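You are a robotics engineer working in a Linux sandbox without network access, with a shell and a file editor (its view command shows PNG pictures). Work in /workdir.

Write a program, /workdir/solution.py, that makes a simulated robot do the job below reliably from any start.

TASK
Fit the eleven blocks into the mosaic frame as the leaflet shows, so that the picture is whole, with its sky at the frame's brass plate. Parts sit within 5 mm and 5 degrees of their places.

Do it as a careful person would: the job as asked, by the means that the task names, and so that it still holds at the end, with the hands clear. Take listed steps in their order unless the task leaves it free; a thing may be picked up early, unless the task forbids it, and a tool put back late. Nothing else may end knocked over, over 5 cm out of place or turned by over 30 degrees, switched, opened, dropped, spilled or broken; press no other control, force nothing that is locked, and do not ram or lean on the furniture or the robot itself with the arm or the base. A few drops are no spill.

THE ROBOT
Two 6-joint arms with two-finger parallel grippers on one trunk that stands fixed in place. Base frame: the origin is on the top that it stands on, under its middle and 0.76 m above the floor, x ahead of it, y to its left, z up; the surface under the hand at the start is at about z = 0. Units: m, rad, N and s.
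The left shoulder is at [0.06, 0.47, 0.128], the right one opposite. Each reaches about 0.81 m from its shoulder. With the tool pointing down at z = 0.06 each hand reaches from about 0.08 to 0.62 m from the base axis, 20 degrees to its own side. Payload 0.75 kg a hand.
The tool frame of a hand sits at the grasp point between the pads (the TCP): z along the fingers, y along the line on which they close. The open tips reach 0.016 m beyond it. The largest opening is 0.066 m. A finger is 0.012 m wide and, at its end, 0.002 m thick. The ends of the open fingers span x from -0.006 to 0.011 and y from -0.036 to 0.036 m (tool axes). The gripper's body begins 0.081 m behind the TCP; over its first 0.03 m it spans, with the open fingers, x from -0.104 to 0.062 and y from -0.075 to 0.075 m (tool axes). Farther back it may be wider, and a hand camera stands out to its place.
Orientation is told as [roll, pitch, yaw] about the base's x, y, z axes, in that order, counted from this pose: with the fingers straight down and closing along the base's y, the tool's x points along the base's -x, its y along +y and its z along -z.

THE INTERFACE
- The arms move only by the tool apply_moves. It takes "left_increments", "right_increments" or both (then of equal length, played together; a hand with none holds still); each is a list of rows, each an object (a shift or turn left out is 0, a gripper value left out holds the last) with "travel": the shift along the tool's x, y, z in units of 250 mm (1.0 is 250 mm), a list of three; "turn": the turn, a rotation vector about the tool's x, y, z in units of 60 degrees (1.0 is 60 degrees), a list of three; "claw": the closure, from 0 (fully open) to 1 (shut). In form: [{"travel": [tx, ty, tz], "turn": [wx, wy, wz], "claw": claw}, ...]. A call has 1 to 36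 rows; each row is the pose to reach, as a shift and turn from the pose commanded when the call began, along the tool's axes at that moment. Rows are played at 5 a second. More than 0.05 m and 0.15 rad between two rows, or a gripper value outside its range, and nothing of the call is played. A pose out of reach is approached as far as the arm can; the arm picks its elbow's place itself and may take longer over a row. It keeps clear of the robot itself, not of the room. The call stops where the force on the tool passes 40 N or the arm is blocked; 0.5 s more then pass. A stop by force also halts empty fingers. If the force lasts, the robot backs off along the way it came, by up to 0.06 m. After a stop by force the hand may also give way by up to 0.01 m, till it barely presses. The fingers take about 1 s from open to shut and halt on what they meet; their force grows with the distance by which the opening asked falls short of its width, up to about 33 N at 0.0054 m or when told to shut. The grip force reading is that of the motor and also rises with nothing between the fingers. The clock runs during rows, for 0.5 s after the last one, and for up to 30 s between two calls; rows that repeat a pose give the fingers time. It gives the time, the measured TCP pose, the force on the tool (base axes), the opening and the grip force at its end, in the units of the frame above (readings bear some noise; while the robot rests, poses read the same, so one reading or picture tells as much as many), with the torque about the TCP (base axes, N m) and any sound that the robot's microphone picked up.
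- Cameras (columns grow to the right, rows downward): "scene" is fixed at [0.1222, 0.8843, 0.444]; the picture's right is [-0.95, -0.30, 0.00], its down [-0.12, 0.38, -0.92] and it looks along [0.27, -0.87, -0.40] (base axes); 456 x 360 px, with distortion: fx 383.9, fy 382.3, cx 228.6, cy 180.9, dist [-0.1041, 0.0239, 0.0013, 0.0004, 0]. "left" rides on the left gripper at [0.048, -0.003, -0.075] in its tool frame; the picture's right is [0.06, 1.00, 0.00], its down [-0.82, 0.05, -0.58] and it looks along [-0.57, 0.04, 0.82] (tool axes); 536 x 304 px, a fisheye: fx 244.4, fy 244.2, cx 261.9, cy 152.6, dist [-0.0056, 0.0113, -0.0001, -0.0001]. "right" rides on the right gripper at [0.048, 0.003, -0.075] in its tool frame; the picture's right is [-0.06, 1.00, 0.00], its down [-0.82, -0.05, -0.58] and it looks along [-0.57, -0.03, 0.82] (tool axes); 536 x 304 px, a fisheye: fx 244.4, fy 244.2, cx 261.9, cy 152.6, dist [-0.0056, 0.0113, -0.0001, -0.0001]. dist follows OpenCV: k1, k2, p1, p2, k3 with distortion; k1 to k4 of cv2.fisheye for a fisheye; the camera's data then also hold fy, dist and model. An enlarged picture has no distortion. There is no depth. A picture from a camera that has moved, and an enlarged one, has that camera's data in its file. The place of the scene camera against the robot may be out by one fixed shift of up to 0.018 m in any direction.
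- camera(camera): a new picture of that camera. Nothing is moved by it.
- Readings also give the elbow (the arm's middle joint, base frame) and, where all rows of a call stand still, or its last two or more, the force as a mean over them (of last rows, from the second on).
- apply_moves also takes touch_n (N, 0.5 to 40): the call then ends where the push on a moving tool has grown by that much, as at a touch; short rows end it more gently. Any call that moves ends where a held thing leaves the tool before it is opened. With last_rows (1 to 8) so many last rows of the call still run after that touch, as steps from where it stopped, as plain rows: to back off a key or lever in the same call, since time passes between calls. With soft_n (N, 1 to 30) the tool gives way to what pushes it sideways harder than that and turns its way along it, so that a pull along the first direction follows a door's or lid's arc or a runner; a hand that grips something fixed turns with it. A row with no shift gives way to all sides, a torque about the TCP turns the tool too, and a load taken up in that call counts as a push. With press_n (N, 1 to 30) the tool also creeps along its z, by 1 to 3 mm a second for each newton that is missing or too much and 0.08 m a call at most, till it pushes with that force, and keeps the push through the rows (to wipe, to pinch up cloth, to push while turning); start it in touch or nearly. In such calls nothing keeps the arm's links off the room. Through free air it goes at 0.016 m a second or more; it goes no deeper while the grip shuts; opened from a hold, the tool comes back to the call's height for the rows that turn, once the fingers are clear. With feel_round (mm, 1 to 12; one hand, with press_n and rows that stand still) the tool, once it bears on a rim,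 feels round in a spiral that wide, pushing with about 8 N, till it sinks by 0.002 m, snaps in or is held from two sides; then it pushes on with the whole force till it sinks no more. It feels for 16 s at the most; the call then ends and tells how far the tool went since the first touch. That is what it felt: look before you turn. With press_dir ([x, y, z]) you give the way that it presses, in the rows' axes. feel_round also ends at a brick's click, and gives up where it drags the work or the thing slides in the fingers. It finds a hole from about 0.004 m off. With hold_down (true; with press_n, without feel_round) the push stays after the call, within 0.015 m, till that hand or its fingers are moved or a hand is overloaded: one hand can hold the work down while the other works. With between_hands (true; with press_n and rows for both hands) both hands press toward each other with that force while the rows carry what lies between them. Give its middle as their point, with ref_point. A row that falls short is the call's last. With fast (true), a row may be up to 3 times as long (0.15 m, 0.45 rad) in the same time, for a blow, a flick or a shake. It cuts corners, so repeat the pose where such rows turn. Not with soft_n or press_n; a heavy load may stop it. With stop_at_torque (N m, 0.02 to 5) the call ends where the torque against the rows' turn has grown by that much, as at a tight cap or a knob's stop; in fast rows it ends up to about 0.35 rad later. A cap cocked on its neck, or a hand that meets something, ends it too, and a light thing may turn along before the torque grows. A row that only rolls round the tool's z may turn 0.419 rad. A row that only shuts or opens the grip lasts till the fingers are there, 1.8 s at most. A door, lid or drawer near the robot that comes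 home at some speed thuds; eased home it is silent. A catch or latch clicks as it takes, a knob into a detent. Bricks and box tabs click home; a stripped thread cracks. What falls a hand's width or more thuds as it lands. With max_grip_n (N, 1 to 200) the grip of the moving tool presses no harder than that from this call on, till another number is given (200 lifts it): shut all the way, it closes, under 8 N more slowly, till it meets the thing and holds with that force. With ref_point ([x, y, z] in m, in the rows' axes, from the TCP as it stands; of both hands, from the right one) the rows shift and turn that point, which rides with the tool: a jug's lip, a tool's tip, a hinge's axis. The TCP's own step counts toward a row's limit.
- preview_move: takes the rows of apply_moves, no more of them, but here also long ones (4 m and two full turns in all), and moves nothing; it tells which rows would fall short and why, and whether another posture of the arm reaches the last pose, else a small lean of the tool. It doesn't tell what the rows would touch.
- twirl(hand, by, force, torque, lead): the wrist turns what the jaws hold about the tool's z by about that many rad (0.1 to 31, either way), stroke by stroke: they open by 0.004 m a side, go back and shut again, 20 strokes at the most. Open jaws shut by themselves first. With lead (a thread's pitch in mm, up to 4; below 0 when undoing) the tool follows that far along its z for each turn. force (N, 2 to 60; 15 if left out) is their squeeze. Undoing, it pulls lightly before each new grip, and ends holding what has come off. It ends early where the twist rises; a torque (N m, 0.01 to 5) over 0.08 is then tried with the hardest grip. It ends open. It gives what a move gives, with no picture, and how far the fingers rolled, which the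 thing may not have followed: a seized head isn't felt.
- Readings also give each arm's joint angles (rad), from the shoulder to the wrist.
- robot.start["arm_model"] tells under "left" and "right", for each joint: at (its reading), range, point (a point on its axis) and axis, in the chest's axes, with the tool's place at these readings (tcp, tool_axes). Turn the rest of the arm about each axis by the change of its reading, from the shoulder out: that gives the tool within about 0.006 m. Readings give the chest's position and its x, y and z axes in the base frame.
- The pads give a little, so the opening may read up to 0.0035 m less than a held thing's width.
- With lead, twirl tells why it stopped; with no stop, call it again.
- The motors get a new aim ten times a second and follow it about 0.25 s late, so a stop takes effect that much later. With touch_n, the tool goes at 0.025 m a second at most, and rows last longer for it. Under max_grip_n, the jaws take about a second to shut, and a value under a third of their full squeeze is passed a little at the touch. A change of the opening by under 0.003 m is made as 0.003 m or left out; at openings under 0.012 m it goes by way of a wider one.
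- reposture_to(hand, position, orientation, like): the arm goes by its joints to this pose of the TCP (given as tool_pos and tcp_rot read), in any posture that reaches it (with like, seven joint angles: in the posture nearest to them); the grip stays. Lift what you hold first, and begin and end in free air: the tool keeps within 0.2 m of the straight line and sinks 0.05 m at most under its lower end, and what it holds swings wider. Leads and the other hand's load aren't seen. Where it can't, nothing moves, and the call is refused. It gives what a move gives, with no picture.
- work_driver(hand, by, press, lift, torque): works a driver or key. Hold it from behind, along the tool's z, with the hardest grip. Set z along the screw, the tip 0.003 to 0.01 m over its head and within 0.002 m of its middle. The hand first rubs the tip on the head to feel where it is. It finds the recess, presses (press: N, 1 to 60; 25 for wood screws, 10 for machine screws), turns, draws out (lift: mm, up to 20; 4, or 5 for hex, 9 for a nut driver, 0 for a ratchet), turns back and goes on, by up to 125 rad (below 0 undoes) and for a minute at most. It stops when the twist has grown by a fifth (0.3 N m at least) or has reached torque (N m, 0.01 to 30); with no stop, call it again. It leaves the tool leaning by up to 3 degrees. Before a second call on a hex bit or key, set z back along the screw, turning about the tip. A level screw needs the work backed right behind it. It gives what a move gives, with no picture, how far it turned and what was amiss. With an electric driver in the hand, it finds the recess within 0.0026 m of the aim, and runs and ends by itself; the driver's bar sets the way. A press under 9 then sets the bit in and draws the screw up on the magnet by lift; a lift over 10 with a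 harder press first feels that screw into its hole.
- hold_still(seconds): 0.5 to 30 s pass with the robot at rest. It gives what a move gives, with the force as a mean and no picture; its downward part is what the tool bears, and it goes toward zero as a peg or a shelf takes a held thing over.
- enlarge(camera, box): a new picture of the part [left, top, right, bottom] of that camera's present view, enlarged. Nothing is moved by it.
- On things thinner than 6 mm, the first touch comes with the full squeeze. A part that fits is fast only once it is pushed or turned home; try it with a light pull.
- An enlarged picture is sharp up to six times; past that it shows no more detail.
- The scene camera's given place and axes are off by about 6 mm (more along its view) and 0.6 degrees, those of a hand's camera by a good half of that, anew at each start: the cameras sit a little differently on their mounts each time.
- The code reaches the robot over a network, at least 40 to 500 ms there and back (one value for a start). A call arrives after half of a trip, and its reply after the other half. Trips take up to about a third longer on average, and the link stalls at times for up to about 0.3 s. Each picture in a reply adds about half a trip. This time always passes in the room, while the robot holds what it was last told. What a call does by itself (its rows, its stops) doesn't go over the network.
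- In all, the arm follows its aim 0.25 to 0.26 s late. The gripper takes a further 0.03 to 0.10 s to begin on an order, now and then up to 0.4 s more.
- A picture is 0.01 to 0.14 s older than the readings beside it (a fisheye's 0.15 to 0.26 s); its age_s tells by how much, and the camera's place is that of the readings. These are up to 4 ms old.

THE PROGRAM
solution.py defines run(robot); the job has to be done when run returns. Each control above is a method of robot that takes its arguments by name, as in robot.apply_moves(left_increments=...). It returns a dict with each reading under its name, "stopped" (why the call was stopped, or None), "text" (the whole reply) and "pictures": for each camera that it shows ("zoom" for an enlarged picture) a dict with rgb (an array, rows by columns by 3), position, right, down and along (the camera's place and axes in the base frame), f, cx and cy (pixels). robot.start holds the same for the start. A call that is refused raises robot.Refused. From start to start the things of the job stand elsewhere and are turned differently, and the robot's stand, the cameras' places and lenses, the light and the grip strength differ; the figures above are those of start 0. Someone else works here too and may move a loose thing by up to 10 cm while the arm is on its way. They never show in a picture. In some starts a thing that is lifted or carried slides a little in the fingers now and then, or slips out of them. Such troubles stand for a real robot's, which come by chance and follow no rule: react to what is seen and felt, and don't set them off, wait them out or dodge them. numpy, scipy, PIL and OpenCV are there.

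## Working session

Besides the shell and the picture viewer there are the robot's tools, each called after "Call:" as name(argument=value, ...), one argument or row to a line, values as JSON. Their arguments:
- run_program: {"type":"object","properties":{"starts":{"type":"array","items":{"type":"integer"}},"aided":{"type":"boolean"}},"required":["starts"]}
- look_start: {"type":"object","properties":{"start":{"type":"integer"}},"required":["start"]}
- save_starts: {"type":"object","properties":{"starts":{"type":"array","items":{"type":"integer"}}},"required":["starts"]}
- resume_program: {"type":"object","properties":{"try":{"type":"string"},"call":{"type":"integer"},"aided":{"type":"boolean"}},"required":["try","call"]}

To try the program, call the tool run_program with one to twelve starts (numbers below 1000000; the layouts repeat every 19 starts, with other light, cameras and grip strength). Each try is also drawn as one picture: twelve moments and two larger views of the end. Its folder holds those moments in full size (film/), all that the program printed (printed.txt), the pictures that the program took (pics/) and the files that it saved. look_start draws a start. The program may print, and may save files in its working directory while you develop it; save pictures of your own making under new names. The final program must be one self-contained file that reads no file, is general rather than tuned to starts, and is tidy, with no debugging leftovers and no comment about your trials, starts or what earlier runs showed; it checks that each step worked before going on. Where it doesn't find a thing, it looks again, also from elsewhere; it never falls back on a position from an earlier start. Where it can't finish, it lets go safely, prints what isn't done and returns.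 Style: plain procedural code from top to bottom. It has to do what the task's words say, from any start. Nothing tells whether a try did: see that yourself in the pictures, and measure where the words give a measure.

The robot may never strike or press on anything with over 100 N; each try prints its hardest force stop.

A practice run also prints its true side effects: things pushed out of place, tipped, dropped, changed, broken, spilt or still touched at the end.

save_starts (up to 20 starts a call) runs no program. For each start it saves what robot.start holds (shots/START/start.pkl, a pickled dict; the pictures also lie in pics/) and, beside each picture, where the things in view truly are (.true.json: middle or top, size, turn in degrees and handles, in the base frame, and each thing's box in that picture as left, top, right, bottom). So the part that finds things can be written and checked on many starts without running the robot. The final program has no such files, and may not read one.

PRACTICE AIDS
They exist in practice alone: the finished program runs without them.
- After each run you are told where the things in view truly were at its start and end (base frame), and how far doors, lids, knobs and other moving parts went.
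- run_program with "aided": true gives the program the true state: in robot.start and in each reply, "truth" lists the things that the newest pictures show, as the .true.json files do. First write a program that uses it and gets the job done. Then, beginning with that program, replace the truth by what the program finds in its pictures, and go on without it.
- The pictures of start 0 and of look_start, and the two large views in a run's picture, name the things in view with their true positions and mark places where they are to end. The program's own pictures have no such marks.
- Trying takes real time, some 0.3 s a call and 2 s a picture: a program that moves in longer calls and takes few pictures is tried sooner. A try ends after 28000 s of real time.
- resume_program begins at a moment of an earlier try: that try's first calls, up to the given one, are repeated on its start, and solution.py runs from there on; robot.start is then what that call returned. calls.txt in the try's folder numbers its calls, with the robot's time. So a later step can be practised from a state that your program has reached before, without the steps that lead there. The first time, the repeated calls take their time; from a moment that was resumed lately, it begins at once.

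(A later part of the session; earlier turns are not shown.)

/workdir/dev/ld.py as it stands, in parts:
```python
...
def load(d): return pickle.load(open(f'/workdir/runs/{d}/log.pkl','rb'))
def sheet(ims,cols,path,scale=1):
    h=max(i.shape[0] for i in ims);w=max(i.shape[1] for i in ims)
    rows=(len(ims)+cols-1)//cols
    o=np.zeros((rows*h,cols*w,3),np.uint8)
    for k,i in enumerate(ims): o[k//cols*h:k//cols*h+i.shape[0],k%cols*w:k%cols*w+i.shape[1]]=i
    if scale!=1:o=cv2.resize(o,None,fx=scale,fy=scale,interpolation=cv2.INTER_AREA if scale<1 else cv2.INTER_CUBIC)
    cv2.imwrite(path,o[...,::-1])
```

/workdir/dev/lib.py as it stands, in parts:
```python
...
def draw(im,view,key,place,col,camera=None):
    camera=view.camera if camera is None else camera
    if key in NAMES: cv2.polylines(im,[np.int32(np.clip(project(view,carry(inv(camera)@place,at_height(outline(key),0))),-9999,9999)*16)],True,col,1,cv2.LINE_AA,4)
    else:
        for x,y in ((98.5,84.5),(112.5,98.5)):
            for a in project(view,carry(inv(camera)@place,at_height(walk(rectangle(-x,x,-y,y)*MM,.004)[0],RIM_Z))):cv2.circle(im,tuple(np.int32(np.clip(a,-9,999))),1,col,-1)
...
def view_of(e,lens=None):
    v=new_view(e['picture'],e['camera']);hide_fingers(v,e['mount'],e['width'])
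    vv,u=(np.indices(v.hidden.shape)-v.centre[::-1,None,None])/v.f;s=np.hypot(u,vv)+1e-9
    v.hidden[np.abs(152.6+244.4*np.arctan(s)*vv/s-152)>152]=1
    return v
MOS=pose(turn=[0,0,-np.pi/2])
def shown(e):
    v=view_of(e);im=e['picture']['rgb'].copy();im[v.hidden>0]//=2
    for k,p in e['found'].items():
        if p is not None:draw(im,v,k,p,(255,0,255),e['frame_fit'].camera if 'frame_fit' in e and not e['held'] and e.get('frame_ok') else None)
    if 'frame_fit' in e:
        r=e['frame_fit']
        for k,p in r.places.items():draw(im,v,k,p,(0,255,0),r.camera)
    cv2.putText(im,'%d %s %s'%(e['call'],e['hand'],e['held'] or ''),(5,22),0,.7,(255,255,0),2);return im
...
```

```bash
cd /workdir && head -32 runs/044_start286/say.txt | cut -c1-220; echo; head -14 runs/044_start261/say.txt | cut -c1-220; echo; head -16 runs/041_start285/say.txt | cut -c1-220; cat dev/sv.py
```

```text
4 7s mount left [3.9 -3.7 -3.7 -0.8 -0.2 1.3]
6 12s    frame 0.93 0.97 0.6 [0.7 0.5 0.5 2.1 3.2 1.7] moved [0.0 -0.5 -0.5 -6.8 4.0 -1.3]
9 19s    frame 0.95 0.98 0.62 [0.3 0.8 0.4 2.4 1.8 1.9] moved [-0.0 2.7 0.4 0.0 3.0 -1.3]
12 27s    frame 0.95 0.99 0.82 [0.9 0.2 0.5 1.5 2.8 1.9] moved [1.2 -2.0 -0.8 -3.9 0.2 -1.7]
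12 27s calibrated left 3 [3.7 -12.2 14.2 -2.0 3.1 -38.8] [348.2 2.6 -0.0 -0.0 0.0 -1.1]
19 41s mount right [-4.1 0.3 0.1 -2.8 0.1 4.9]
23 49s    frame 0.26 0.34 0.35 0.71 [1.3 0.7 1.0 4.8 6.3 1.5] moved [8.7 -2.2 -15.9 -34.2 -18.7 -26.8]
26 56s    frame 0.28 0.44 0.46 0.62 [0.9 1.2 2.5 3.4 9.4 3.6] moved [5.8 -31.0 -16.0 22.3 -115.8 28.2]
29 64s    frame 0.27 0.27 0.28 0.84 [1.8 0.5 1.0 3.3 5.5 3.8] moved [14.2 -3.0 -6.6 -49.4 68.9 21.7]
29 64s calibrated right 0 [108.9 -2.9 -31.9 -30.0 -27.4 100.1] [363.5 8.7 -0.1 0.0 0.1 25.9]
33 74s    frame 0.87 0.9 0.61 [0.7 0.5 0.5 2.2 3.4 1.4] moved [0.1 -1.8 0.9 -10.2 6.1 -11.0]
36 80s    frame 0.61 0.69 0.72 0.62 [0.5 1.2 1.0 3.7 4.2 2.6] moved [-3.4 -10.3 0.3 65.2 19.4 19.4]
39 88s    frame 0.80 0.83 0.88 [1.1 0.3 0.6 1.8 3.5 2.1] moved [0.3 -0.9 8.0 -36.1 8.2 -8.2]
39 88s calibrated right 3 [-53.8 29.9 -63.1 65.1 9.8 -76.5] [373.5 12.5 -1.3 1.3 0.4 43.8]
41 93s found S 0.93 off [-14.9 -8.1 18.5] yaw -0.0 tilt 8.8/9
41 93s found h 0.89 off [-16.2 -7.2 20.8] yaw 0.2 tilt 0.0/0
41 93s doubtful c 0.69 off [-15.3 -6.3 15.3] yaw 0.6 tilt 12.9/0
41 93s found k 0.89 off [-15.5 -7.9 16.3] yaw 0.3 tilt 0.0/0
41 93s found P 0.88 off [-17.4 -8.6 20.5] yaw 0.0 tilt 0.0/0
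51 119s round m 4 0.55 [-7.4 -24.4 7.8] yaw -0.0 tilt 33.7/33;
51 119s doubtful m 0.55 off [-7.4 -24.4 7.8] yaw -0.0 tilt 33.7/33
54 133s found N 0.84 off [-3.0 -0.3 0.4] yaw 0.1 tilt 0.0/0
54 133s found Z 0.9 off [-3.1 -0.7 1.0] yaw -0.2 tilt 0.0/0
54 133s found L 0.83 off [-1.8 -0.0 -0.8] yaw 0.2 tilt 6.7/0
54 133s found B 0.93 off [-2.2 -0.5 0.0] yaw -0.1 tilt 0.0/0
56 144s found T 0.94 off [-2.4 1.0 0.5] yaw 0.0 tilt 0.0/0
67 163s round m 4 0.48 [-14.3 -25.6 17.0] yaw 0.2 tilt 33.7/33;
67 163s doubtful m 0.64 off [-15.6 -26.3 18.0] yaw -1.4 tilt 29.6/33
67 163s plan m right cost 5.3 at [-5.0 27.5 -10.0] width 0.02 yaw 80 pitch 0 closing [-0.24  0.04 -0.97] open [37.5] draw 0 room [5.4 3.1] stage [-180.0 0.0 20.0 0.0 0.0 2094.4]
70 176s   sight m 0.58 moved [0.7 9.6 0.2 -0.0 0.6 -2.2] off [-14.8 -16.7 18.2] yaw -1.5 tilt 29.7/33
72 179s   sight m 0.73 moved [6.1 0.5 -4.9 -3.2 31.2 -7.4] off [-9.0 -16.2 13.4] yaw -1.9 tilt 31.5/33
72 179s SETBACK the middling block lies differently than was thought

4 7s mount left [1.7 -0.7 2.5 -1.2 -0.1 1.0]
6 12s    frame 0.91 0.94 0.63 [0.7 0.4 0.5 2.1 3.1 1.4] moved [1.5 -2.4 -1.1 -4.0 -12.8 -2.4]
9 19s    frame 0.95 0.98 0.65 [0.2 0.7 0.4 2.2 1.7 1.8] moved [-3.0 3.3 -0.5 -3.8 13.5 -3.5]
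12 26s    frame 0.93 0.96 0.86 [0.9 0.2 0.4 1.4 2.8 1.7] moved [3.4 -2.2 1.1 -2.4 -9.9 -0.7]
12 26s calibrated left 3 [-28.0 -1.7 4.6 86.6 -19.0 -92.6] [353.1 -44.5 -0.1 -0.2 0.1 5.2]
15 34s mount right [2.2 2.0 1.4 -2.6 0.6 3.7]
17 39s    frame 0.93 0.96 0.65 [0.6 0.4 0.5 2.0 3.0 1.3] moved [1.3 -1.1 -0.4 -13.1 2.6 1.5]
20 45s    frame 0.95 0.98 0.65 [0.2 0.7 0.4 2.3 1.7 1.9] moved [-3.2 -0.2 -0.6 10.0 -10.5 5.9]
23 53s    frame 0.87 0.9 0.85 [0.8 0.2 0.4 1.5 2.9 1.7] moved [0.1 -0.4 1.2 -12.4 9.3 -3.6]
23 53s calibrated right 3 [20.1 11.4 -11.1 -34.0 -14.8 -0.5] [350.5 -47.2 -0.3 -0.1 0.0 0.5]
25 57s found S 0.91 off [3.0 -5.6 2.6] yaw -0.5 tilt 10.6/11
25 57s found h 0.9 off [3.9 -6.3 0.8] yaw 0.2 tilt 0.0/0
25 57s found m 0.85 off [4.7 -5.8 1.6] yaw -1.1 tilt 0.1/5
25 57s found c 0.84 off [3.6 -5.6 -0.2] yaw -0.4 tilt 0.0/0

16 25s SETBACK the left camera did not find the frame and its own fingers
24 36s mount left [-6.2 2.0 14.7 -0.5 0.1 0.4]
28 44s    frame 0.92 0.95 0.63 [0.6 0.4 0.4 1.9 2.7 1.4] moved [-0.0 2.9 -0.2 -1.9 -4.7 -1.2]
31 50s    frame 0.91 0.94 0.63 [0.3 0.7 0.4 2.3 2.0 2.0] moved [0.4 1.9 0.4 -6.0 3.1 -3.5]
34 58s    frame 0.91 0.93 0.91 [0.8 0.2 0.4 1.3 2.8 1.5] moved [0.8 -1.7 0.5 2.3 2.4 0.3]
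34 58s calibrated left 3 [-9.0 2.9 -2.9 45.2 -75.8 -32.4] [370.9 2.9 0.1 -0.0 0.1 3.1]
37 66s mount right [3.4 -1.7 -3.4 -1.7 -0.1 3.5]
39 71s    frame 0.95 0.99 0.65 [0.7 0.4 0.5 2.1 3.1 1.3] moved [0.5 -1.1 0.4 0.1 3.1 -1.3]
42 78s    frame 0.95 0.98 0.64 [0.3 0.8 0.4 2.4 1.8 2.0] moved [1.3 0.1 -0.4 -0.2 -1.7 0.2]
45 85s    frame 0.88 0.9 0.82 [0.9 0.3 0.5 1.6 3.2 1.8] moved [-1.1 -0.3 -0.4 1.4 2.7 -0.2]
45 85s calibrated right 3 [-16.7 8.4 -9.8 -13.3 -0.9 -58.1] [361.1 -3.6 0.1 -0.1 0.2 -14.8]
47 90s found S 0.95 off [-1.1 -2.7 -2.4] yaw 0.2 tilt 0.0/0
47 90s found h 0.91 off [-0.9 -2.2 -1.4] yaw 0.6 tilt 0.0/0
47 90s found m 0.93 off [-0.1 -1.7 -2.0] yaw 0.3 tilt 0.0/0
47 90s found k 0.93 off [-1.1 -1.5 -0.9] yaw -0.2 tilt 0.0/0
49 104s found P 0.93 off [-1.3 -3.0 -0.8] yaw -0.1 tilt 0.0/0
from lib import *
L=load(sys.argv[1]);calls=[int(a) for a in sys.argv[2:] if '-' not in a]+[c for a in sys.argv[2:] if '-' in a for c in range(int(a.split('-')[0]),int(a.split('-')[1])+1)]
ims=[shown(e) for e in L if e['tag']=='view' and e['call'] in calls]
cols=min(4,len(ims));sheet(ims,cols,'../v/a.png',min(1,1700/536/cols))
```

```bash
cd /workdir && cat src/c_vision.py
```

```text
# ---------------------------------------------------------------- finding things in a picture

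FREE = np.array([0.02, 0.02, 0.02, 0.3, 0.3, 0.3])
FIXED = np.full(6, 1e-6)
TILTED, ASKEW = 0.25, 0.9  # a block that is tilted by more than these leans on something, or has tumbled


def score_of(found):
    return found[1]


def new_view(picture, camera):
    image = picture["rgb"].astype(np.float32)
    return SimpleNamespace(image=image, blurred={0: image}, f=picture["f"], camera=camera,
                           centre=np.array([picture["cx"], picture["cy"]]),
                           hidden=np.zeros(image.shape[:2], np.uint8))


def project(view, seen):
    """Pixels of points given in the camera's axes."""
    return seen[..., :2] / np.maximum(seen[..., 2:], 0.005) * view.f + view.centre


def colours_at(view, points):
    pixels = project(view, carry(inv(view.camera), points))
    return cv2.remap(view.image, np.float32(pixels[None]), None, cv2.INTER_LINEAR, borderMode=cv2.BORDER_REPLICATE)[0]


def hide_fingers(view, mount, width):
    for hull in finger_hulls(width):
        cv2.fillPoly(view.hidden, [cv2.convexHull(np.int32(project(view, carry(inv(mount), hull))))], 1)
    view.hidden = cv2.dilate(view.hidden, np.ones((7, 7), np.uint8))


def in_sight(view, pixels):
    height, width = view.hidden.shape
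    u, v = np.clip(pixels[..., 0], 0, width - 1).astype(int), np.clip(pixels[..., 1], 0, height - 1).astype(int)
    return (u > 3) & (v > 3) & (u < width - 4) & (v < height - 4) & (view.hidden[v, u] == 0)


def behind(eye, points, key, place):
    """Which of the points the block hides from the eye."""
    return cast(key, carry(inv(place), eye), carry(inv(place), points))[0] < 0.97


def visible(view, points, covers):
    """Which of the points are in the picture and behind none of these blocks."""
    use = in_sight(view, project(view, carry(inv(view.camera), points)))
    for key in covers:
        use &= ~behind(view.camera[:3, 3], points, key, covers[key])
    return use


def match_edges(view, camera, place, model, reach, others):
    """Look across each visible edge of the model, up to reach pixels, for its step of colour."""
    relative = inv(camera) @ place
    span = max(2.0, reach / 3)
    model = model[::int(np.clip(reach / 3, 1, 3))]
    points, ways = model[:, :3], model[:, 3:6]
    seen, sight = carry(relative, points), inv(relative)[:3, 3] - points
    facing = (sight[:, 0] * ways[:, 1] - sight[:, 1] * ways[:, 0]) / (sight[:, 2] + 1e-9)
    pixels = project(view, seen)
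    along = project(view, carry(relative, points + 1e-4 * ways)) - pixels
    along /= np.linalg.norm(along, axis=1, keepdims=True) + 1e-12
    grain = np.maximum(span * seen[:, 2] / view.f, 1e-5)
    due = (facing > model[:, 10]) & (facing <= model[:, 11]) & (grain > model[:, 12]) & (grain <= model[:, 13])
    use = np.nonzero(due & (seen[:, 2] > 0.02) & in_sight(view, pixels))[0]
    for key, other in others.items():
        use = use[~behind(camera[:3, 3], carry(place, points[use]), key, other)]
    found = SimpleNamespace(points=points[use], group=model[use, 9], share=len(use) / max(due.sum(), 1),
                            across=along[use, ::-1] * [-1, 1], target=pixels[use], good=np.zeros(len(use), bool))
    if len(use):
        blur = int(reach / 7)
        if blur not in view.blurred:
            view.blurred[blur] = cv2.GaussianBlur(view.image, (0, 0), blur)
        count = int(np.ceil(4 * reach / span))
        offsets = np.arange(-count - 3, count + 4) * span / 4
        line = found.target[:, None] + found.across[:, None] * offsets[:, None]
        profile = sum(cv2.remap(view.blurred[blur], np.float32(line + k * along[use, None]), None, cv2.INTER_LINEAR,
                                borderMode=cv2.BORDER_REPLICATE) for k in (-0.8, 0.8)) / 2
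        change = (profile[:, 4:] - profile[:, :-4]) / ((profile[:, 4:] + profile[:, :-4]) / 2 + 40)
        wanted = (change * model[use, None, 6:9]).sum(2)
        merit = (wanted - 0.5 * np.sqrt(np.maximum((change ** 2).sum(2) - wanted ** 2, 0)))[:, 1:-1]
        merit[(wanted[:, 1:-1] < wanted[:, 2:]) | (wanted[:, 1:-1] < wanted[:, :-2])] = 0
        offsets, rows = offsets[3:-3], np.arange(len(use))
        best = np.argmax(merit * (1 - 0.5 * (offsets / reach) ** 2), 1)
        before, peak, after = (wanted[rows, best + k] for k in range(3))
        between = np.clip((after - before) / np.maximum(2 * peak - before - after, 1e-6), -1, 1)
        found.target = found.target + found.across * (offsets[best] + between * span / 8)[:, None]
        found.good = merit[rows, best] > 0.04
    return found


def misfit(view, camera, place, found):
    """Each edge point's distance from its match in pixels, and its gradient by the point's place."""
    seen = carry(inv(camera) @ place, found.points)
    error = ((found.target - project(view, seen)) * found.across).sum(1)
    slope = np.c_[found.across, -(found.across * seen[:, :2]).sum(1) / seen[:, 2]] * view.f / seen[:, 2:]
    return error, slope @ camera[:3, :3].T


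def fit(view, places, slacks, reaches, camera_slack=FIXED, models=EDGES, covers={}):
    """Move the things and the camera, each within its slack, till the edges lie on the picture's.

    Gives the camera with its doubt, the places, for each thing its support (the part of
    its visible edges that was found) and share (the part that is visible), and the agreement of all.
    """
    keys, camera, places, start = list(places), view.camera, dict(places), dict(places)
    stiffness = np.concatenate([camera_slack] + [slacks[key] for key in keys]) ** -2.0
    for reach in reaches:
        blocks = dict(covers, **{key: places[key] for key in keys if key in NAMES})
        matches = {key: match_edges(view, camera, places[key], models[key], reach,
                                    {k: blocks[k] for k in blocks if k != key}) for key in keys}
        for scale in (reach / 2, reach / 3, reach / 4):
            normal = np.diag(stiffness)
            pull = stiffness * np.concatenate([gap(camera, view.camera)] + [gap(places[k], start[k]) for k in keys])
            for i, key in enumerate(keys):
                found = matches[key]
                error, slope = misfit(view, camera, places[key], found)
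                points = carry(places[key], found.points)
                jacobian = np.c_[-slope, -np.cross(points - camera[:3, 3], slope),
                                 slope, np.cross(points - places[key][:3, 3], slope)]
                weight = found.good * np.array([1, 0.6, 0.3, 0.6])[found.group.astype(int)]
                weight = weight / (1 + (error / scale) ** 2) ** 2 / (reach / 2) ** 2
                index = np.r_[0:6, 6 * i + 6:6 * i + 12]
                normal[np.ix_(index, index)] += jacobian.T @ (jacobian * weight[:, None])
                pull[index] += jacobian.T @ (error * weight)
            steps = np.linalg.solve(normal, pull).reshape(-1, 6)
            camera = nudged(camera, steps[0])
            places = {key: nudged(places[key], step) for key, step in zip(keys, steps[1:])}
    result = SimpleNamespace(camera=camera, places=places, support={}, share={}, doubt=np.linalg.inv(normal)[:6, :6])
    hits = []
    for key, found in matches.items():
        hit = found.good & (np.abs(misfit(view, camera, places[key], found)[0]) < max(0.8, reaches[-1] / 4))
        result.support[key] = [hit[found.group == g].sum() / (np.sum(found.group == g) + 4) for g in range(4)]
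        result.share[key] = found.share
        hits += list(hit[found.group <= BORDER])
    result.agreement = sum(hits) / (len(hits) + 20)
    return result


def colour_features(image):
    """Logarithms of colour ratios and, counting less, of brightness."""
    mix = np.float32([[1, -1, 0], [0.5, 0.5, -1], [0.2, 0.2, 0.2]])
    return np.log(np.float32(image) + 30) @ mix.T


def edge_features(features):
    """The direction of the edges, without regard to which side is the brighter."""
    gx, gy = cv2.Sobel(features, -1, 1, 0) / 8, cv2.Sobel(features, -1, 0, 1) / 8
    xx, yy, xy = (gx * gx).sum(2), (gy * gy).sum(2), (gx * gy).sum(2)
    return np.dstack([xx - yy, 2 * xy]) / (xx + yy + 0.03 ** 2)[..., None]


def top_view(view, middle, size, grain):
    """The picture as seen from straight above on the level of middle, and where it is known."""
    axis = np.arange(-size, size, grain / 2) + grain / 4
    grid = np.dstack([*np.meshgrid(axis + middle[0], axis + middle[1]), np.full((len(axis),) * 2, middle[2])])
    pixels = project(view, carry(inv(view.camera), grid))
    image = cv2.remap(cv2.GaussianBlur(view.image, (0, 0), 0.8), np.float32(pixels), None, cv2.INTER_LINEAR,
                      borderMode=cv2.BORDER_REPLICATE)
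    known = in_sight(view, pixels)
    if known.any():
        image[~known] = np.median(image[known], 0)
    image = cv2.resize(image, (len(axis) // 2,) * 2, interpolation=cv2.INTER_AREA)
    return colour_features(cv2.GaussianBlur(image, (0, 0), 0.7)), known[::2, ::2][:len(image), :len(image)]


def template(key, yaw, grain):
    """A turned thing from above: its colours, its mask and its outline."""
    half = np.linalg.norm(EDGES[key][:, :2], axis=1).max() // grain + 2
    axis = (np.arange(3 * (2 * half + 1)) - 3 * half - 1) * grain / 3
    points = np.dstack(np.meshgrid(axis, axis)) @ rot([0, 0, yaw])[:2, :2]
    if key == "frame":
        beyond = (np.abs(points) - [98.5 * MM, 84.5 * MM]).max(2)
        inside, image = beyond < 14 * MM, np.float32(np.where(beyond[..., None] < 0, FLOOR, RIM))
    else:
        inside = (np.abs(points[:, :, None] - CELLS[key]).max(3) <= CELL / 2).any(2)
        image = printed(PICTURE, points + home(key)[:2, 3])
    image, inside = (cv2.GaussianBlur(np.float32(a), (0, 0), 2.2)[1::3, 1::3] for a in (image, inside))
    return colour_features(image), np.float32(inside > 0.8), edge_features(np.dstack([inside, inside]) * 0.25)


def guesses(view, key, middle, size, count):
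    """The likeliest level places of a thing within a square round middle."""
    grain = (5 if key == "frame" else 2.5) * MM
    features, known = top_view(view, middle, size, grain)
    lines = edge_features(features)
    yaws = np.arange(36) * np.pi / 18
    scores = []
    for yaw in yaws:
        colours, mask, rim = template(key, yaw, grain)
        def spread(image, kernel):
            return cv2.filter2D(image, -1, kernel, borderType=cv2.BORDER_REPLICATE)
        mask /= mask.sum()
        mean = (colours * mask[..., None]).sum((0, 1))
        colours = colours - mean
        means = spread(features, mask)
        variance = np.maximum(spread((features ** 2).sum(2), mask) - (means ** 2).sum(2), 0)
        own = ((colours ** 2).sum(2) * mask).sum()
        shared = sum(spread(features[..., c], colours[..., c] * mask) for c in range(3))
        outlined = sum(spread(lines[..., c], rim[..., c]) for c in range(2)) / np.linalg.norm(rim, axis=2).sum()
        scores.append(shared / np.sqrt(own * (variance + 0.15 * own)) + 0.7 * outlined
                      - 0.6 * np.linalg.norm(means - mean, axis=2))
    scores = np.where(known, scores, -9)
    places = []
    for _ in range(count):
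        turn, row, column = np.unravel_index(np.argmax(scores), scores.shape)
        places.append(pose(middle + np.r_[(np.array([column, row]) + 0.5) * grain - size, 0], [0, 0, yaws[turn]]))
        scores[np.arange(turn - 2, turn + 3) % 36, max(row - 3, 0):row + 4, max(column - 3, 0):column + 4] = -9
    return places


def likeness(view, key, place, covers):
    """How well the colours on the block's top agree with its part of the picture, up to 1."""
    spots = (CELLS[key][:, None] + np.mgrid[-12:13:2, -12:13:2].reshape(2, -1).T * MM).reshape(-1, 2)
    points = carry(place, at_height(spots, 0))
    use = visible(view, points, covers)
    if use.sum() < 50:
        return 0
    seen = colour_features(colours_at(view, points[use]))
    known = colour_features(printed(PICTURE, spots[use] + home(key)[:2, 3]))
    cast = np.linalg.norm(seen.mean(0) - known.mean(0))
    seen, known = seen - seen.mean(0), known - known.mean(0)
    return (seen * known).sum() / np.sqrt((seen ** 2).sum() * (known ** 2).sum() + 1e-6) - max(cast - 0.3, 0)


def block_score(view, result, key, covers):
    """How sure a fitted block is, up to 1; other things reach about 0.55."""
    support = result.support[key]
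    alike = likeness(view, key, result.places[key], covers)
    return (0.45 * support[PRINT] + 0.25 * support[BORDER] + 0.3 * alike) * min(1, 0.5 + result.share[key])


def body_edges(view, key, place, reach):
    """The edges that the view has of a block in any attitude, against the colours that it shows reach beyond them."""
    (points, ways), eye = wires(key), carry(inv(place), view.camera[:3, 3])
    aside = np.cross(eye - points, ways)
    aside /= np.linalg.norm(aside, axis=1, keepdims=True)
    left, right = (looks(key, place, view.camera[:3, 3], carry(place, points + 0.8 * MM * way),
                         colours_at(view, carry(place, points + reach * way)))[0] for way in (aside, -aside))
    seen = (cast(key, eye, points)[0] > 0.99) & (np.abs(left - right).sum(1) > 40)
    shown = (EDGES[key][:, 9] == PRINT) & (eye[2] > 0.3 * np.linalg.norm(eye))
    return np.vstack([edges(points, ways, left, right, BORDER)[seen], EDGES[key][shown]])


def glimpse(view, place, covers):
    """Points on a grid across the line of sight at a place, as far as they are in view."""
    middle = carry(inv(view.camera) @ place, [0, 0, -THICK / 2])
    points = carry(view.camera, middle + at_height(np.mgrid[-30:31, -30:31].reshape(2, -1).T * 2 * MM, 0))
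    return points[visible(view, points, covers)]


def track_body(view, key, place, slack, reaches, covers):
    """Fit a block by the edges of its whole body; gives its place, and a score for its edges and colours."""
    if len(glimpse(view, place, covers)) < 500:
        return place, 0
    for part, beyond in zip(np.array_split(reaches, 2), (0.009, 0.0018)):
        result = fit(view, {key: place}, {key: slack}, part, models={key: body_edges(view, key, place, beyond)},
                     covers=covers)
        place = result.places[key]
    points = glimpse(view, place, covers)
    colours, met = looks(key, place, view.camera[:3, 3], points)
    if met.sum() < 40:
        return place, 0
    misses = colour_features(colours_at(view, points[met])) - colour_features(colours[met])
    misses -= np.clip(np.median(misses, 0), [-0.08, -0.12, -0.25], [0.08, 0.12, 0.25])
    alike = np.exp(-(misses ** 2).sum(1) / 0.2 ** 2).mean()
    score = 0.6 * result.agreement + 0.4 * alike + 0.2 * result.support[key][PRINT] ** 2
    return place, score * min(1, 0.5 + result.share[key])


def shows_print(view, place):
    """Whether the view shows enough of the block's print to fit it by that."""
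    eye = carry(inv(place), view.camera[:3, 3])
    return tilt_of(place) < ASKEW and eye[2] > (0.3 if tilt_of(place) < TILTED else 0.6) * np.linalg.norm(eye)


def track_block(view, key, place, slack=FREE, reach=0.007, covers={}):
    """Fit a block from a place that may be off by about reach; gives its place and a score up to 1."""
    pixels = reach * view.f / max(carry(inv(view.camera), place[:3, 3])[2], 0.05)
    reaches = np.r_[np.geomspace(max(pixels, 4), 3, 5), 2.5]
    if not shows_print(view, place):
        return track_body(view, key, place, slack, reaches, covers)
    result = fit(view, {key: place}, {key: slack}, reaches, covers=covers)
    return result.places[key], block_score(view, result, key, covers)


def find_block(view, key, middle, size, count=6):
    """The block's best place round middle, with its support."""
    best = (pose(middle), 0)
    starts = guesses(view, key, middle, size, count)
    leans = [(0, 0, 0)] + [(0.35 * np.cos(a), 0.35 * np.sin(a), 0) for a in np.arange(4) * np.pi / 2]
    for lean in leans:
        for start in starts:
            place, support = track_block(view, key, start @ pose(turn=lean))
            if support > best[1] and 0.005 < place[2, 3] < 0.08 and tilt_of(place) < ASKEW:
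                best = (place, support)
            if best[1] > 0.75:
                return best
    return best


def tumbled_guesses(view, key, middle, size):
    """For each way that the block can have tumbled, its likeliest place within a square round middle, with a score."""
    grain, guessed = 2.5 * MM, []
    features = top_view(view, middle, size + 24.5 * grain, grain)[0]
    lines, points = edge_features(features), middle + at_height(np.mgrid[-24:25, -24:25].reshape(2, -1).T[:, ::-1] * grain, 0)
    for attitude in attitudes(key):
        for yaw in np.arange(24) * np.pi / 12:
            place = pose(middle, rot([0, 0, yaw]) @ attitude)
            body = carry(place, wires(key)[0])
            place = shifted(place, [*middle[:2] - body.mean(0)[:2], BOARD_Z - body[:, 2].min()])
            colours, met = looks(key, place, view.camera[:3, 3], points)
            colours = colour_features(cv2.GaussianBlur(colours.reshape(49, 49, 3), (0, 0), 0.7))
            rim, mask = edge_features(colours), np.float32(np.dstack([met.reshape(49, 49)] * 3))
            scores = (cv2.matchTemplate(lines, rim, cv2.TM_CCORR) / (np.linalg.norm(rim, axis=2).sum() + 30)
                      - 1.5 * cv2.matchTemplate(features, colours, cv2.TM_SQDIFF, mask=mask) / met.sum())
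            _, score, _, spot = cv2.minMaxLoc(scores)
            guessed.append((score, shifted(place, [*np.array(spot) * grain - size, 0])))
    return guessed


def find_tumbled(view, key, middle, covers):
    """The places round middle at which the block may have tumbled, with their scores, the best first."""
    guessed = [guess for x in (-0.035, 0.035) for y in (-0.07, 0, 0.07)
               for guess in tumbled_guesses(view, key, middle + [x, y, 0], 0.04)]
    found = [track_block(view, key, place, covers=covers) for _, place in sorted(guessed, key=lambda each: -each[0])[:24]]
    return sorted((each for each in found if tilt_of(each[0]) > ASKEW), key=score_of, reverse=True)


def triangulate(views, key, place, covers):
    """Fit a block to views from several sides; gives its place and its mean score in those that show it."""
    for slack in (FREE, FREE / 10):
        normal, pull, scores = 0.001 * np.eye(6), np.zeros(6), []
        for view in views:
            found, score = track_block(view, key, place, slack, covers=covers)
            sight = np.r_[gap(view.camera, found)[:3], 0, 0, 0]
            weight = score ** 4 * (np.eye(6) - 0.99 * np.outer(sight, sight) / (sight @ sight))
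            normal, pull, scores = normal + weight, pull + weight @ gap(place, found), scores + [score] * int(score > 0)
        place = nudged(place, np.linalg.solve(normal, pull))
    return place, sum(scores) / max(len(scores), 2)


def find_frame(view, middle, size):
    """The frame's place with its brass plate to the north, or None."""
    results = [fit(view, {"frame": shifted(start, [0, 0, lift - middle[2]])}, {"frame": FREE * [1, 1, 1, 0.3, 0.3, 1]},
                   [24, 16, 12, 8, 6, 4, 3, 2.5])
               for start in guesses(view, "frame", middle, size, 4) for lift in (0, -0.015, 0.015)]
    place = max(results, key=lambda r: r.support["frame"][BORDER] * r.share["frame"]).places["frame"]
    either = [fit(view, {"frame": place @ pose(turn=[0, 0, yaw])}, {"frame": FREE}, [3, 2.5]) for yaw in (0, np.pi)]
    wrong, right = sorted(either, key=lambda r: r.support["frame"][PLATE])
    support = right.support["frame"]
    if support[BORDER] > 0.6 and right.share["frame"] > 0.5 and support[PLATE] > wrong.support["frame"][PLATE] + 0.1:
        return right.places["frame"]
    return None


def find_mount(view, mount, width):
    """The camera's true place on the hand, from where it sees the fingers, or None."""
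    for shift in sorted(np.mgrid[-1:2, -1:2, -1:2].reshape(3, -1).T * 0.006, key=np.linalg.norm):
        bare = SimpleNamespace(**dict(vars(view), camera=mount @ pose(shift), hidden=0 * view.hidden))
        result = fit(bare, {"fingers": np.eye(4)}, {"fingers": FIXED}, [24, 16, 10, 6, 4, 3, 3],
                     np.array([0.005] * 3 + [0.004] * 3), {"fingers": finger_edges(width)})
        if result.support["fingers"][BORDER] > 0.85:
            return result.camera
    return None
```

```bash
cd /workdir/dev && cat > t40.py <<'E'
from lib import *
ims=[]
for d,lo,hi in (('044_start286',12,33),('041_start285',0,27)):
    for e in load(d):
        if e['tag']=='view' and lo<e['call']<=hi:
            im=shown(e);draw(im,view_of(e),'frame',MOS,(255,0,0));ims.append(im)
print(len(ims));sheet(ims[:20],5,'../v/a.png',.75)
E
python t40.py; sed -n 75,200p ../src/b_models.py | cut -c1-170
```

```text
21
    u, v = points[..., 0] / MM + 98, 84 - points[..., 1] / MM
    return image[np.clip(v * RASTER + 0.5, 0, image.shape[0] - 1).astype(int),
                 np.clip(u * RASTER + 0.5, 0, image.shape[1] - 1).astype(int)]


def edges(points, ways, left, right, group, facing=(-99, 99), grain=(0, 1)):
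    """Edge points, one to a row, with the step of colour from their left to their right.

    An edge counts only while the wall on its right faces the camera by the given
    slopes, and while the search compares colours the given distances apart.
    """
    left, right = np.asarray(left, float), np.asarray(right, float)
    step = (right - left) / ((right + left) / 2 + 40)
    step = step / (np.linalg.norm(step, axis=-1, keepdims=True) + 1e-9)
    columns = (points, ways, step, [group], facing, grain)
    return np.hstack([np.broadcast_to(c, (len(points), np.shape(c)[-1])) for c in columns])


def ring(polygon, z, step, *args, **kwargs):
    points, ways = walk(polygon, step)
    return edges(at_height(points, z), at_height(ways, 0), *args, **kwargs)


def block_edges(image, shapes):
    """For each block, the edges of its print, of its top's border and of its foot."""
    points, ways = (np.vstack(part) for part in zip(*(walk(polygon, 1.0) for polygon, _ in shapes)))
    points, ways = (points - [98, 84]) * [MM, -MM], ways * [1, -1]
    right = ways[:, ::-1] * [MM, -MM]
    inner, outer = printed(image, points - 0.35 * right), printed(image, points + 0.35 * right)
    clean = np.abs(inner - outer).sum(1) > 60
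    for along in (-0.5 * MM, 0, 0.5 * MM):
        clean &= np.abs(printed(image, points - right + along * ways) - inner).sum(1) < 15
        clean &= np.abs(printed(image, points + right + along * ways) - outer).sum(1) < 15
    models = {}
    for key in NAMES:
        middle, body = home(key)[:2, 3], np.float32(outline(key, 2 * MM) / MM)
        own = [i for i in np.nonzero(clean)[0]
               if cv2.pointPolygonTest(body, tuple((points[i] - middle) / MM), False) > 0]
        parts = [edges(at_height(points[own] - middle, 0), at_height(ways[own], 0), inner[own], outer[own], PRINT)]
        fine = 0.9 * MM
        for inset, beyond, facing, grain in ((1.07, WOOD, (-99, 99), (0, fine)), (0.8, SIDE, (0.1, 99), (fine, 1)),
                                             (0.7, CLOTH, (-99, 0.1), (fine, 1))):
            border, border_ways = walk(outline(key, inset * MM), MM)
            within = printed(image, border + middle + border_ways[:, ::-1] * [-MM, MM])
            parts.append(edges(at_height(border, 0), at_height(border_ways, 0), within, beyond, BORDER, facing, grain))
        models[key] = np.vstack(parts + [ring(outline(key), -THICK, 2 * MM, SIDE, CLOTH, FOOT, (0.15, 99))])
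    return models


def wires(key):
    """Points along all the edges of the block's body, and their directions."""
    points, ways = walk(outline(key), 1.5 * MM)
    uprights = np.vstack([at_height(outline(key), -z) for z in np.arange(MM, THICK, 1.5 * MM)])
    return (np.vstack([at_height(points, 0), at_height(points, -THICK), uprights]),
            np.vstack([at_height(ways, 0)] * 2 + [[0, 0, 1]] * len(uprights)))


def cast(key, eye, points):
    """Where the rays from the eye to the points enter the block, as parts of their lengths, and the normals there.

    All is in the block's axes. The part is infinite for a ray that misses.
    """
    rays, half = points - eye + 1e-12, np.array([CELL / 2 - INSET, CELL / 2 - INSET, THICK / 2])
    middles, spread = (at_height(SPOTS[key], -THICK / 2)[:, None] - eye) / rays, half / np.abs(rays)
    first = (middles - spread).max(2)
    first[first > (middles + spread).min(2)] = np.inf
    faces = (middles[first.argmin(0), np.arange(len(rays))] - spread).argmax(1)
    return first.min(0), -np.sign(rays) * np.eye(3)[faces]


def looks(key, place, eye, points, beyond=CLOTH):
    """The colours that the eye sees toward the points, on the block or beyond it, and which are on it."""
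    eye, points = carry(inv(place), eye), carry(inv(place), points)
    parts, normals = cast(key, eye, points)
    met = parts < np.inf
    spots = eye + np.where(met, parts, 1)[:, None] * (points - eye)
    colours = np.where(normals[:, 2:] > 0, printed(PICTURE, spots[:, :2] + home(key)[:2, 3]), WOOD)
    light = 0.62 + (0.36 * normals + 3 * spots) @ place[2, :3]
    return np.where(met[:, None], colours * light[:, None], beyond), met


def frame_edges():
    """The frame's edges in the mosaic's axes."""
    def box(x, y):
        return rectangle(-x, x, -y, y) * MM
    outside, step = (170, 165, 130), 2 * MM
    parts = [ring(box(112.5, 98.4), RIM_Z, step, RIM, outside, BORDER, (-99, -0.02)),
             ring(box(112.5, 98.5), RIM_Z, step, RIM, WALL, BORDER, (0.1, 99), (0, 2 * MM)),
             ring(box(98.3, 84.5), RIM_Z, step, FLOOR, RIM, BORDER, (0.03, 99)),
             ring(box(98.75, 84.75), RIM_Z, step, WALL, RIM, BORDER, (-99, -0.1), (0, 2 * MM)),
             ring(box(98.1, 84.05), RIM_Z - 9 * MM, step, FLOOR, WALL, FOOT, (-99, -0.1)),
             ring(box(112.5, 98.4), RIM_Z - 17 * MM, step, WALL, outside, FOOT, (0.1, 99), (2 * MM, 1))]
    return np.vstack(parts + [ring(rectangle(x, x + 40.9, 87.8, 96) * MM, RIM_Z + 0.5 * MM, step, BRASS, RIM, PLATE)
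                              for x in (-50, 9.1)])


def finger_edges(width):
    """The fingers' outline in the tool's axes."""
    parts = []
    for side in (1, -1):
        for start, end in (((7.6, -0.1, 16.4), (-0.3, -0.1, 16.5)), ((-2, 0.1, 14.5), (-10.25, 2.4, -8.5)),
                           ((13.64, 12.84, -8.6), (8.84, 2.28, 15.4))):
            points = (np.linspace(start, end, 24) * MM + [0, width / 2, 0]) * [1, side, 1]
            way = (points[-1] - points[0]) * side
            parts.append(edges(points, way / np.linalg.norm(way), (40, 40, 40), (170, 150, 120), BORDER))
    return np.vstack(parts)


def finger_hulls(width):
    """Points round each finger in the tool's axes."""
    levels = ((16.5, (-1.3, 8.7), (0, 2)), (-30, (-18, 19), (3, 22)), (-50, (-24, 27), (4, 28)), (-68, (-26, 20), (6, 40)))
    corners = np.array([(x, y, z) for z, xs, ys in levels for x in xs for y in ys]) * MM
    return [(corners + [0, width / 2, 0]) * [1, side, 1] for side in (1, -1)]


SHAPES = picture_shapes()
PICTURE = paint(SHAPES)
EDGES = dict(block_edges(PICTURE, SHAPES), frame=frame_edges())
CELLS = {key: cells(key) for key in NAMES}
SPOTS = {key: middle_spots(key) for key in NAMES}
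```

View /workdir/v/a.png

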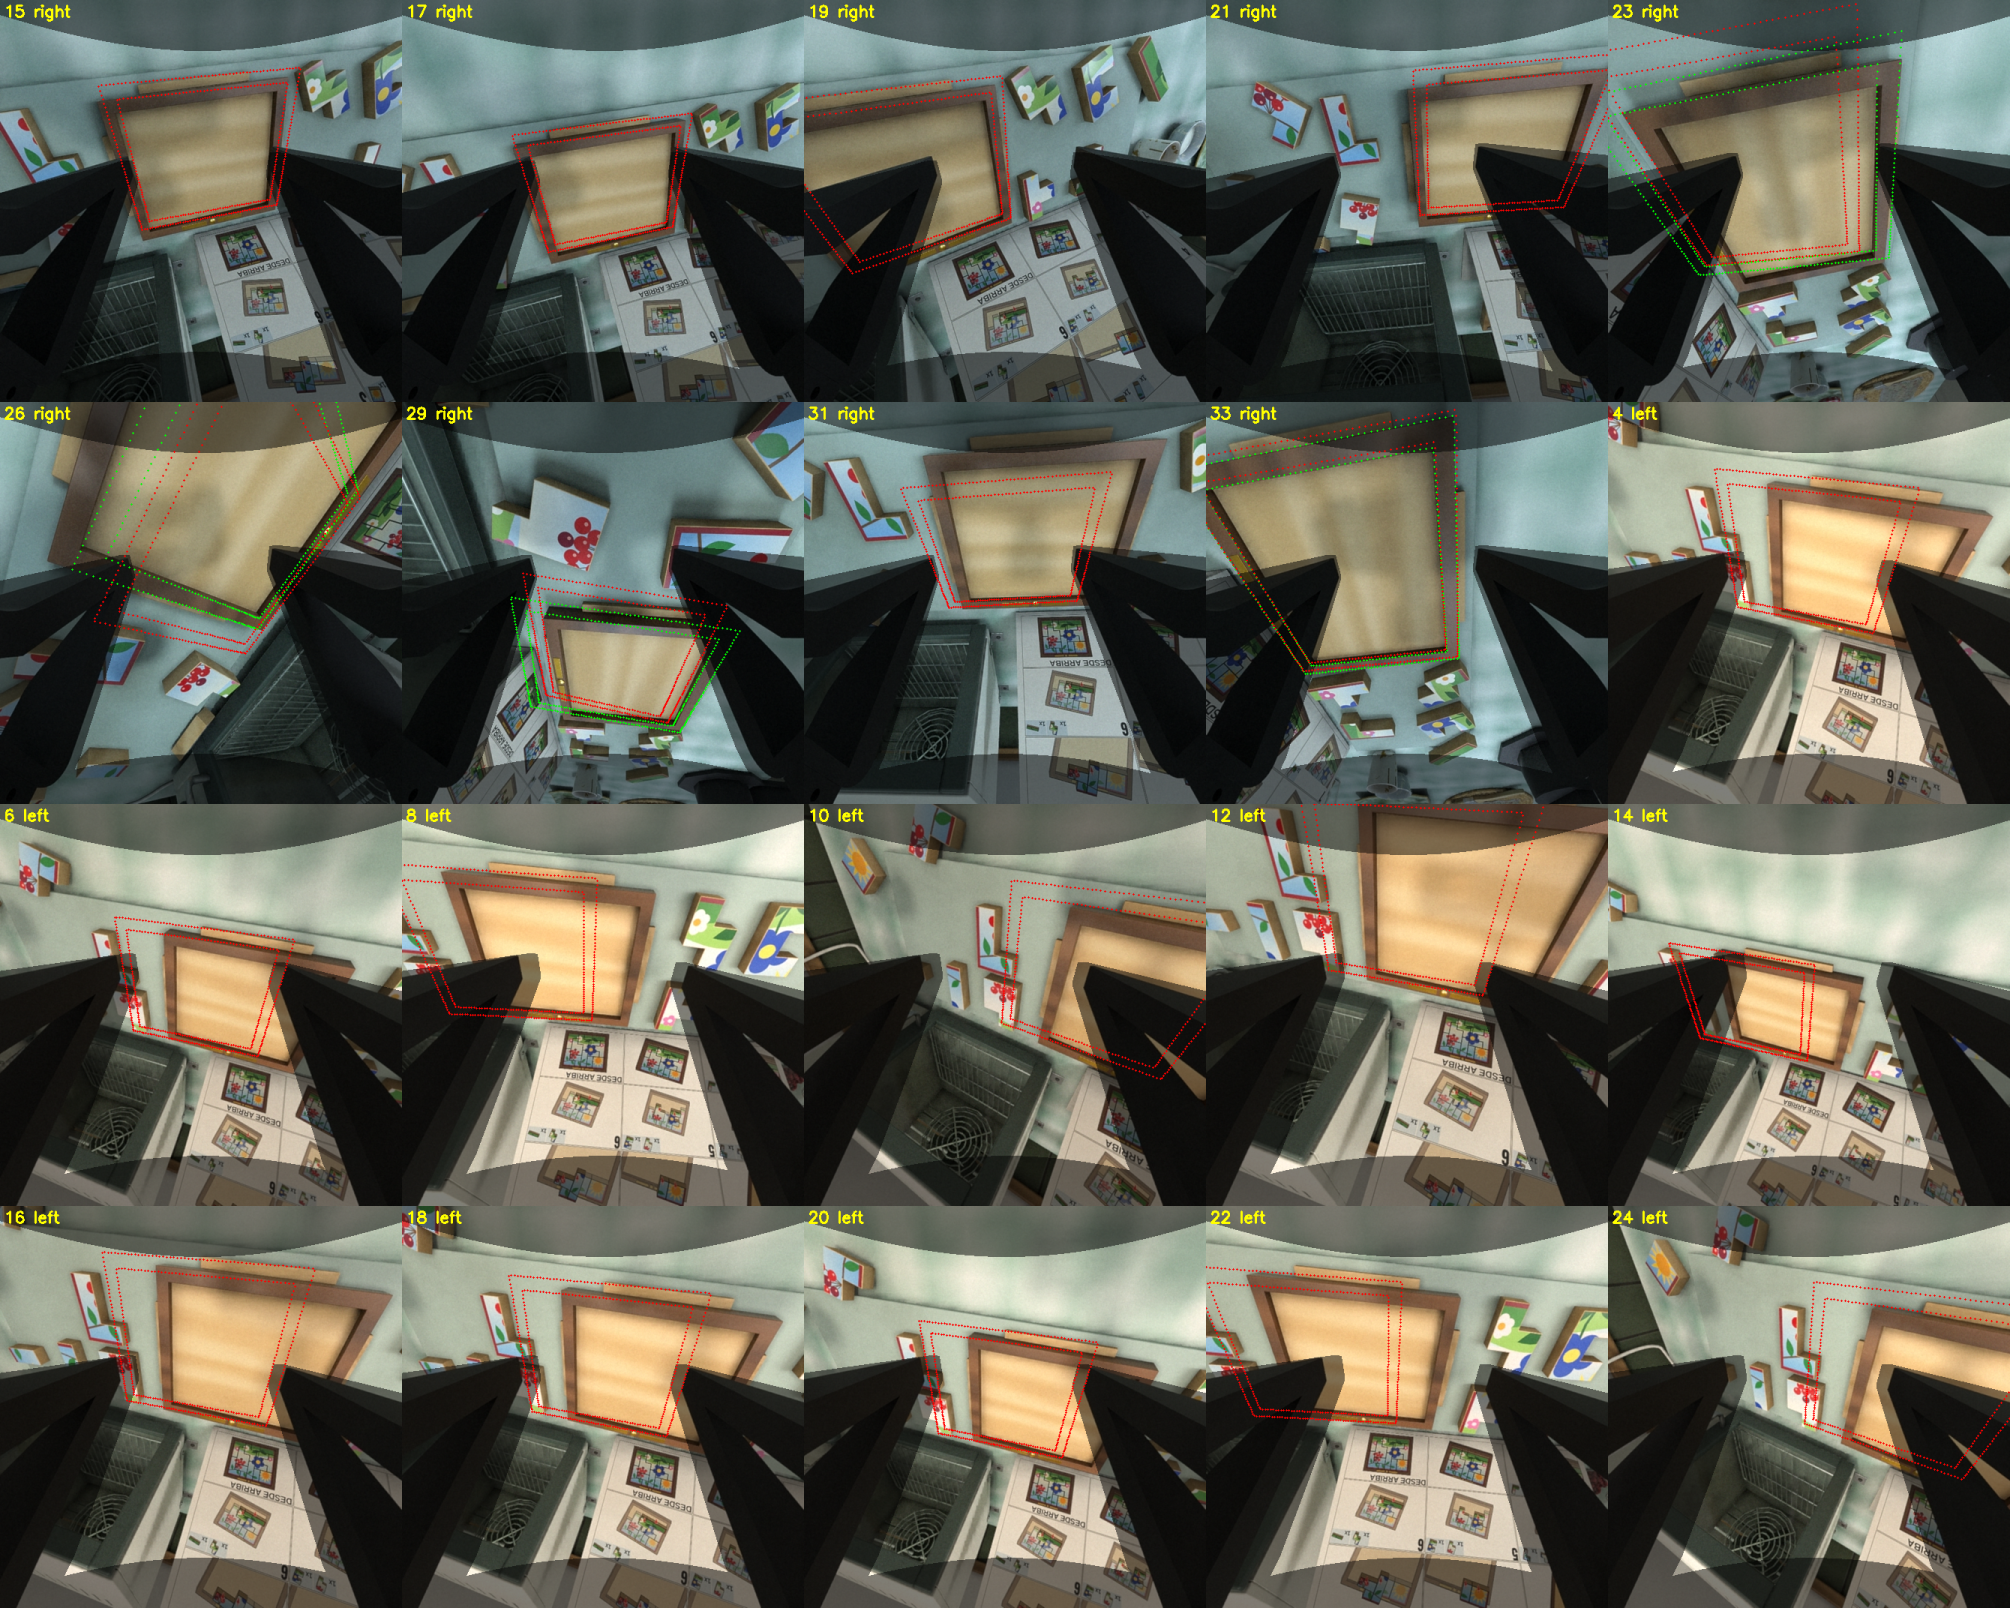

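```bash
cd /workdir && du -sh runs; ls runs/*/log.pkl | wc -l; cat runs/*/say.txt | grep " mount " | sed 's/.*mount //; s/[][]//g' | sort -u | python -c "
import sys,numpy as np
R=[l.split() for l in sys.stdin];A=np.array([[float(x) for x in r[1:]] for r in R]);print(len(A),A.mean(0).round(1),A.std(0).round(1),np.abs(A).max(0))
v=np.array([-.57,0,.82]);w=np.array([.82,0,.57]);print('along',(A[:,:3]@v).std(),np.sort(A[:,:3]@v)[[0,1,2,-3,-2,-1]],'across',(A[:,:3]@w).std(),np.abs(A[:,:3]@w).max())"
for f in runs/0[2-4]*/say.txt; do grep -H "calibrated" $f | awk '{print $1,$4,$5}'; done | sed 's/runs.//; s/.say.txt//' | awk '{split($1,a,":"); k=$2" "a[2]" "$3; n[k]++} END {for (k in n) print k, n[k]}' | sort -k1,1 -k2,2n | tr '\n' ';'; cat dev/ld.py
```

```text
11G	runs
126
158 [-0.3  0.2  0.9 -0.  -0.1 -0. ] [3.3 2.3 3.5 1.4 0.4 2.5] [ 9.4  6.3 14.7  4.3  1.2  6.5]
along 4.137387255855932 [-8.521 -7.837 -7.634 10.102 10.924 15.588] across 2.437979954809817 7.042999999999999
left 6 1 1;left 7 1 7;left 8 2 3;left 9 2 7;left 12 3 65;left 14 3 1;left 34 3 1;right 15 2 3;right 17 3 1;right 18 3 6;right 20 3 5;right 22 3 2;right 23 3 57;right 24 3 1;right 25 3 6;right 29 0 1;right 29 3 2;right 39 3 1;right 45 3 1;import pickle,numpy as np,cv2,sys
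np.set_printoptions(precision=4,suppress=True,linewidth=170)
def load(d): return pickle.load(open(f'/workdir/runs/{d}/log.pkl','rb'))
def sheet(ims,cols,path,scale=1):
    h=max(i.shape[0] for i in ims);w=max(i.shape[1] for i in ims)
    rows=(len(ims)+cols-1)//cols
    o=np.zeros((rows*h,cols*w,3),np.uint8)
    for k,i in enumerate(ims): o[k//cols*h:k//cols*h+i.shape[0],k%cols*w:k%cols*w+i.shape[1]]=i
    if scale!=1:o=cv2.resize(o,None,fx=scale,fy=scale,interpolation=cv2.INTER_AREA if scale<1 else cv2.INTER_CUBIC)
    cv2.imwrite(path,o[...,::-1])
```

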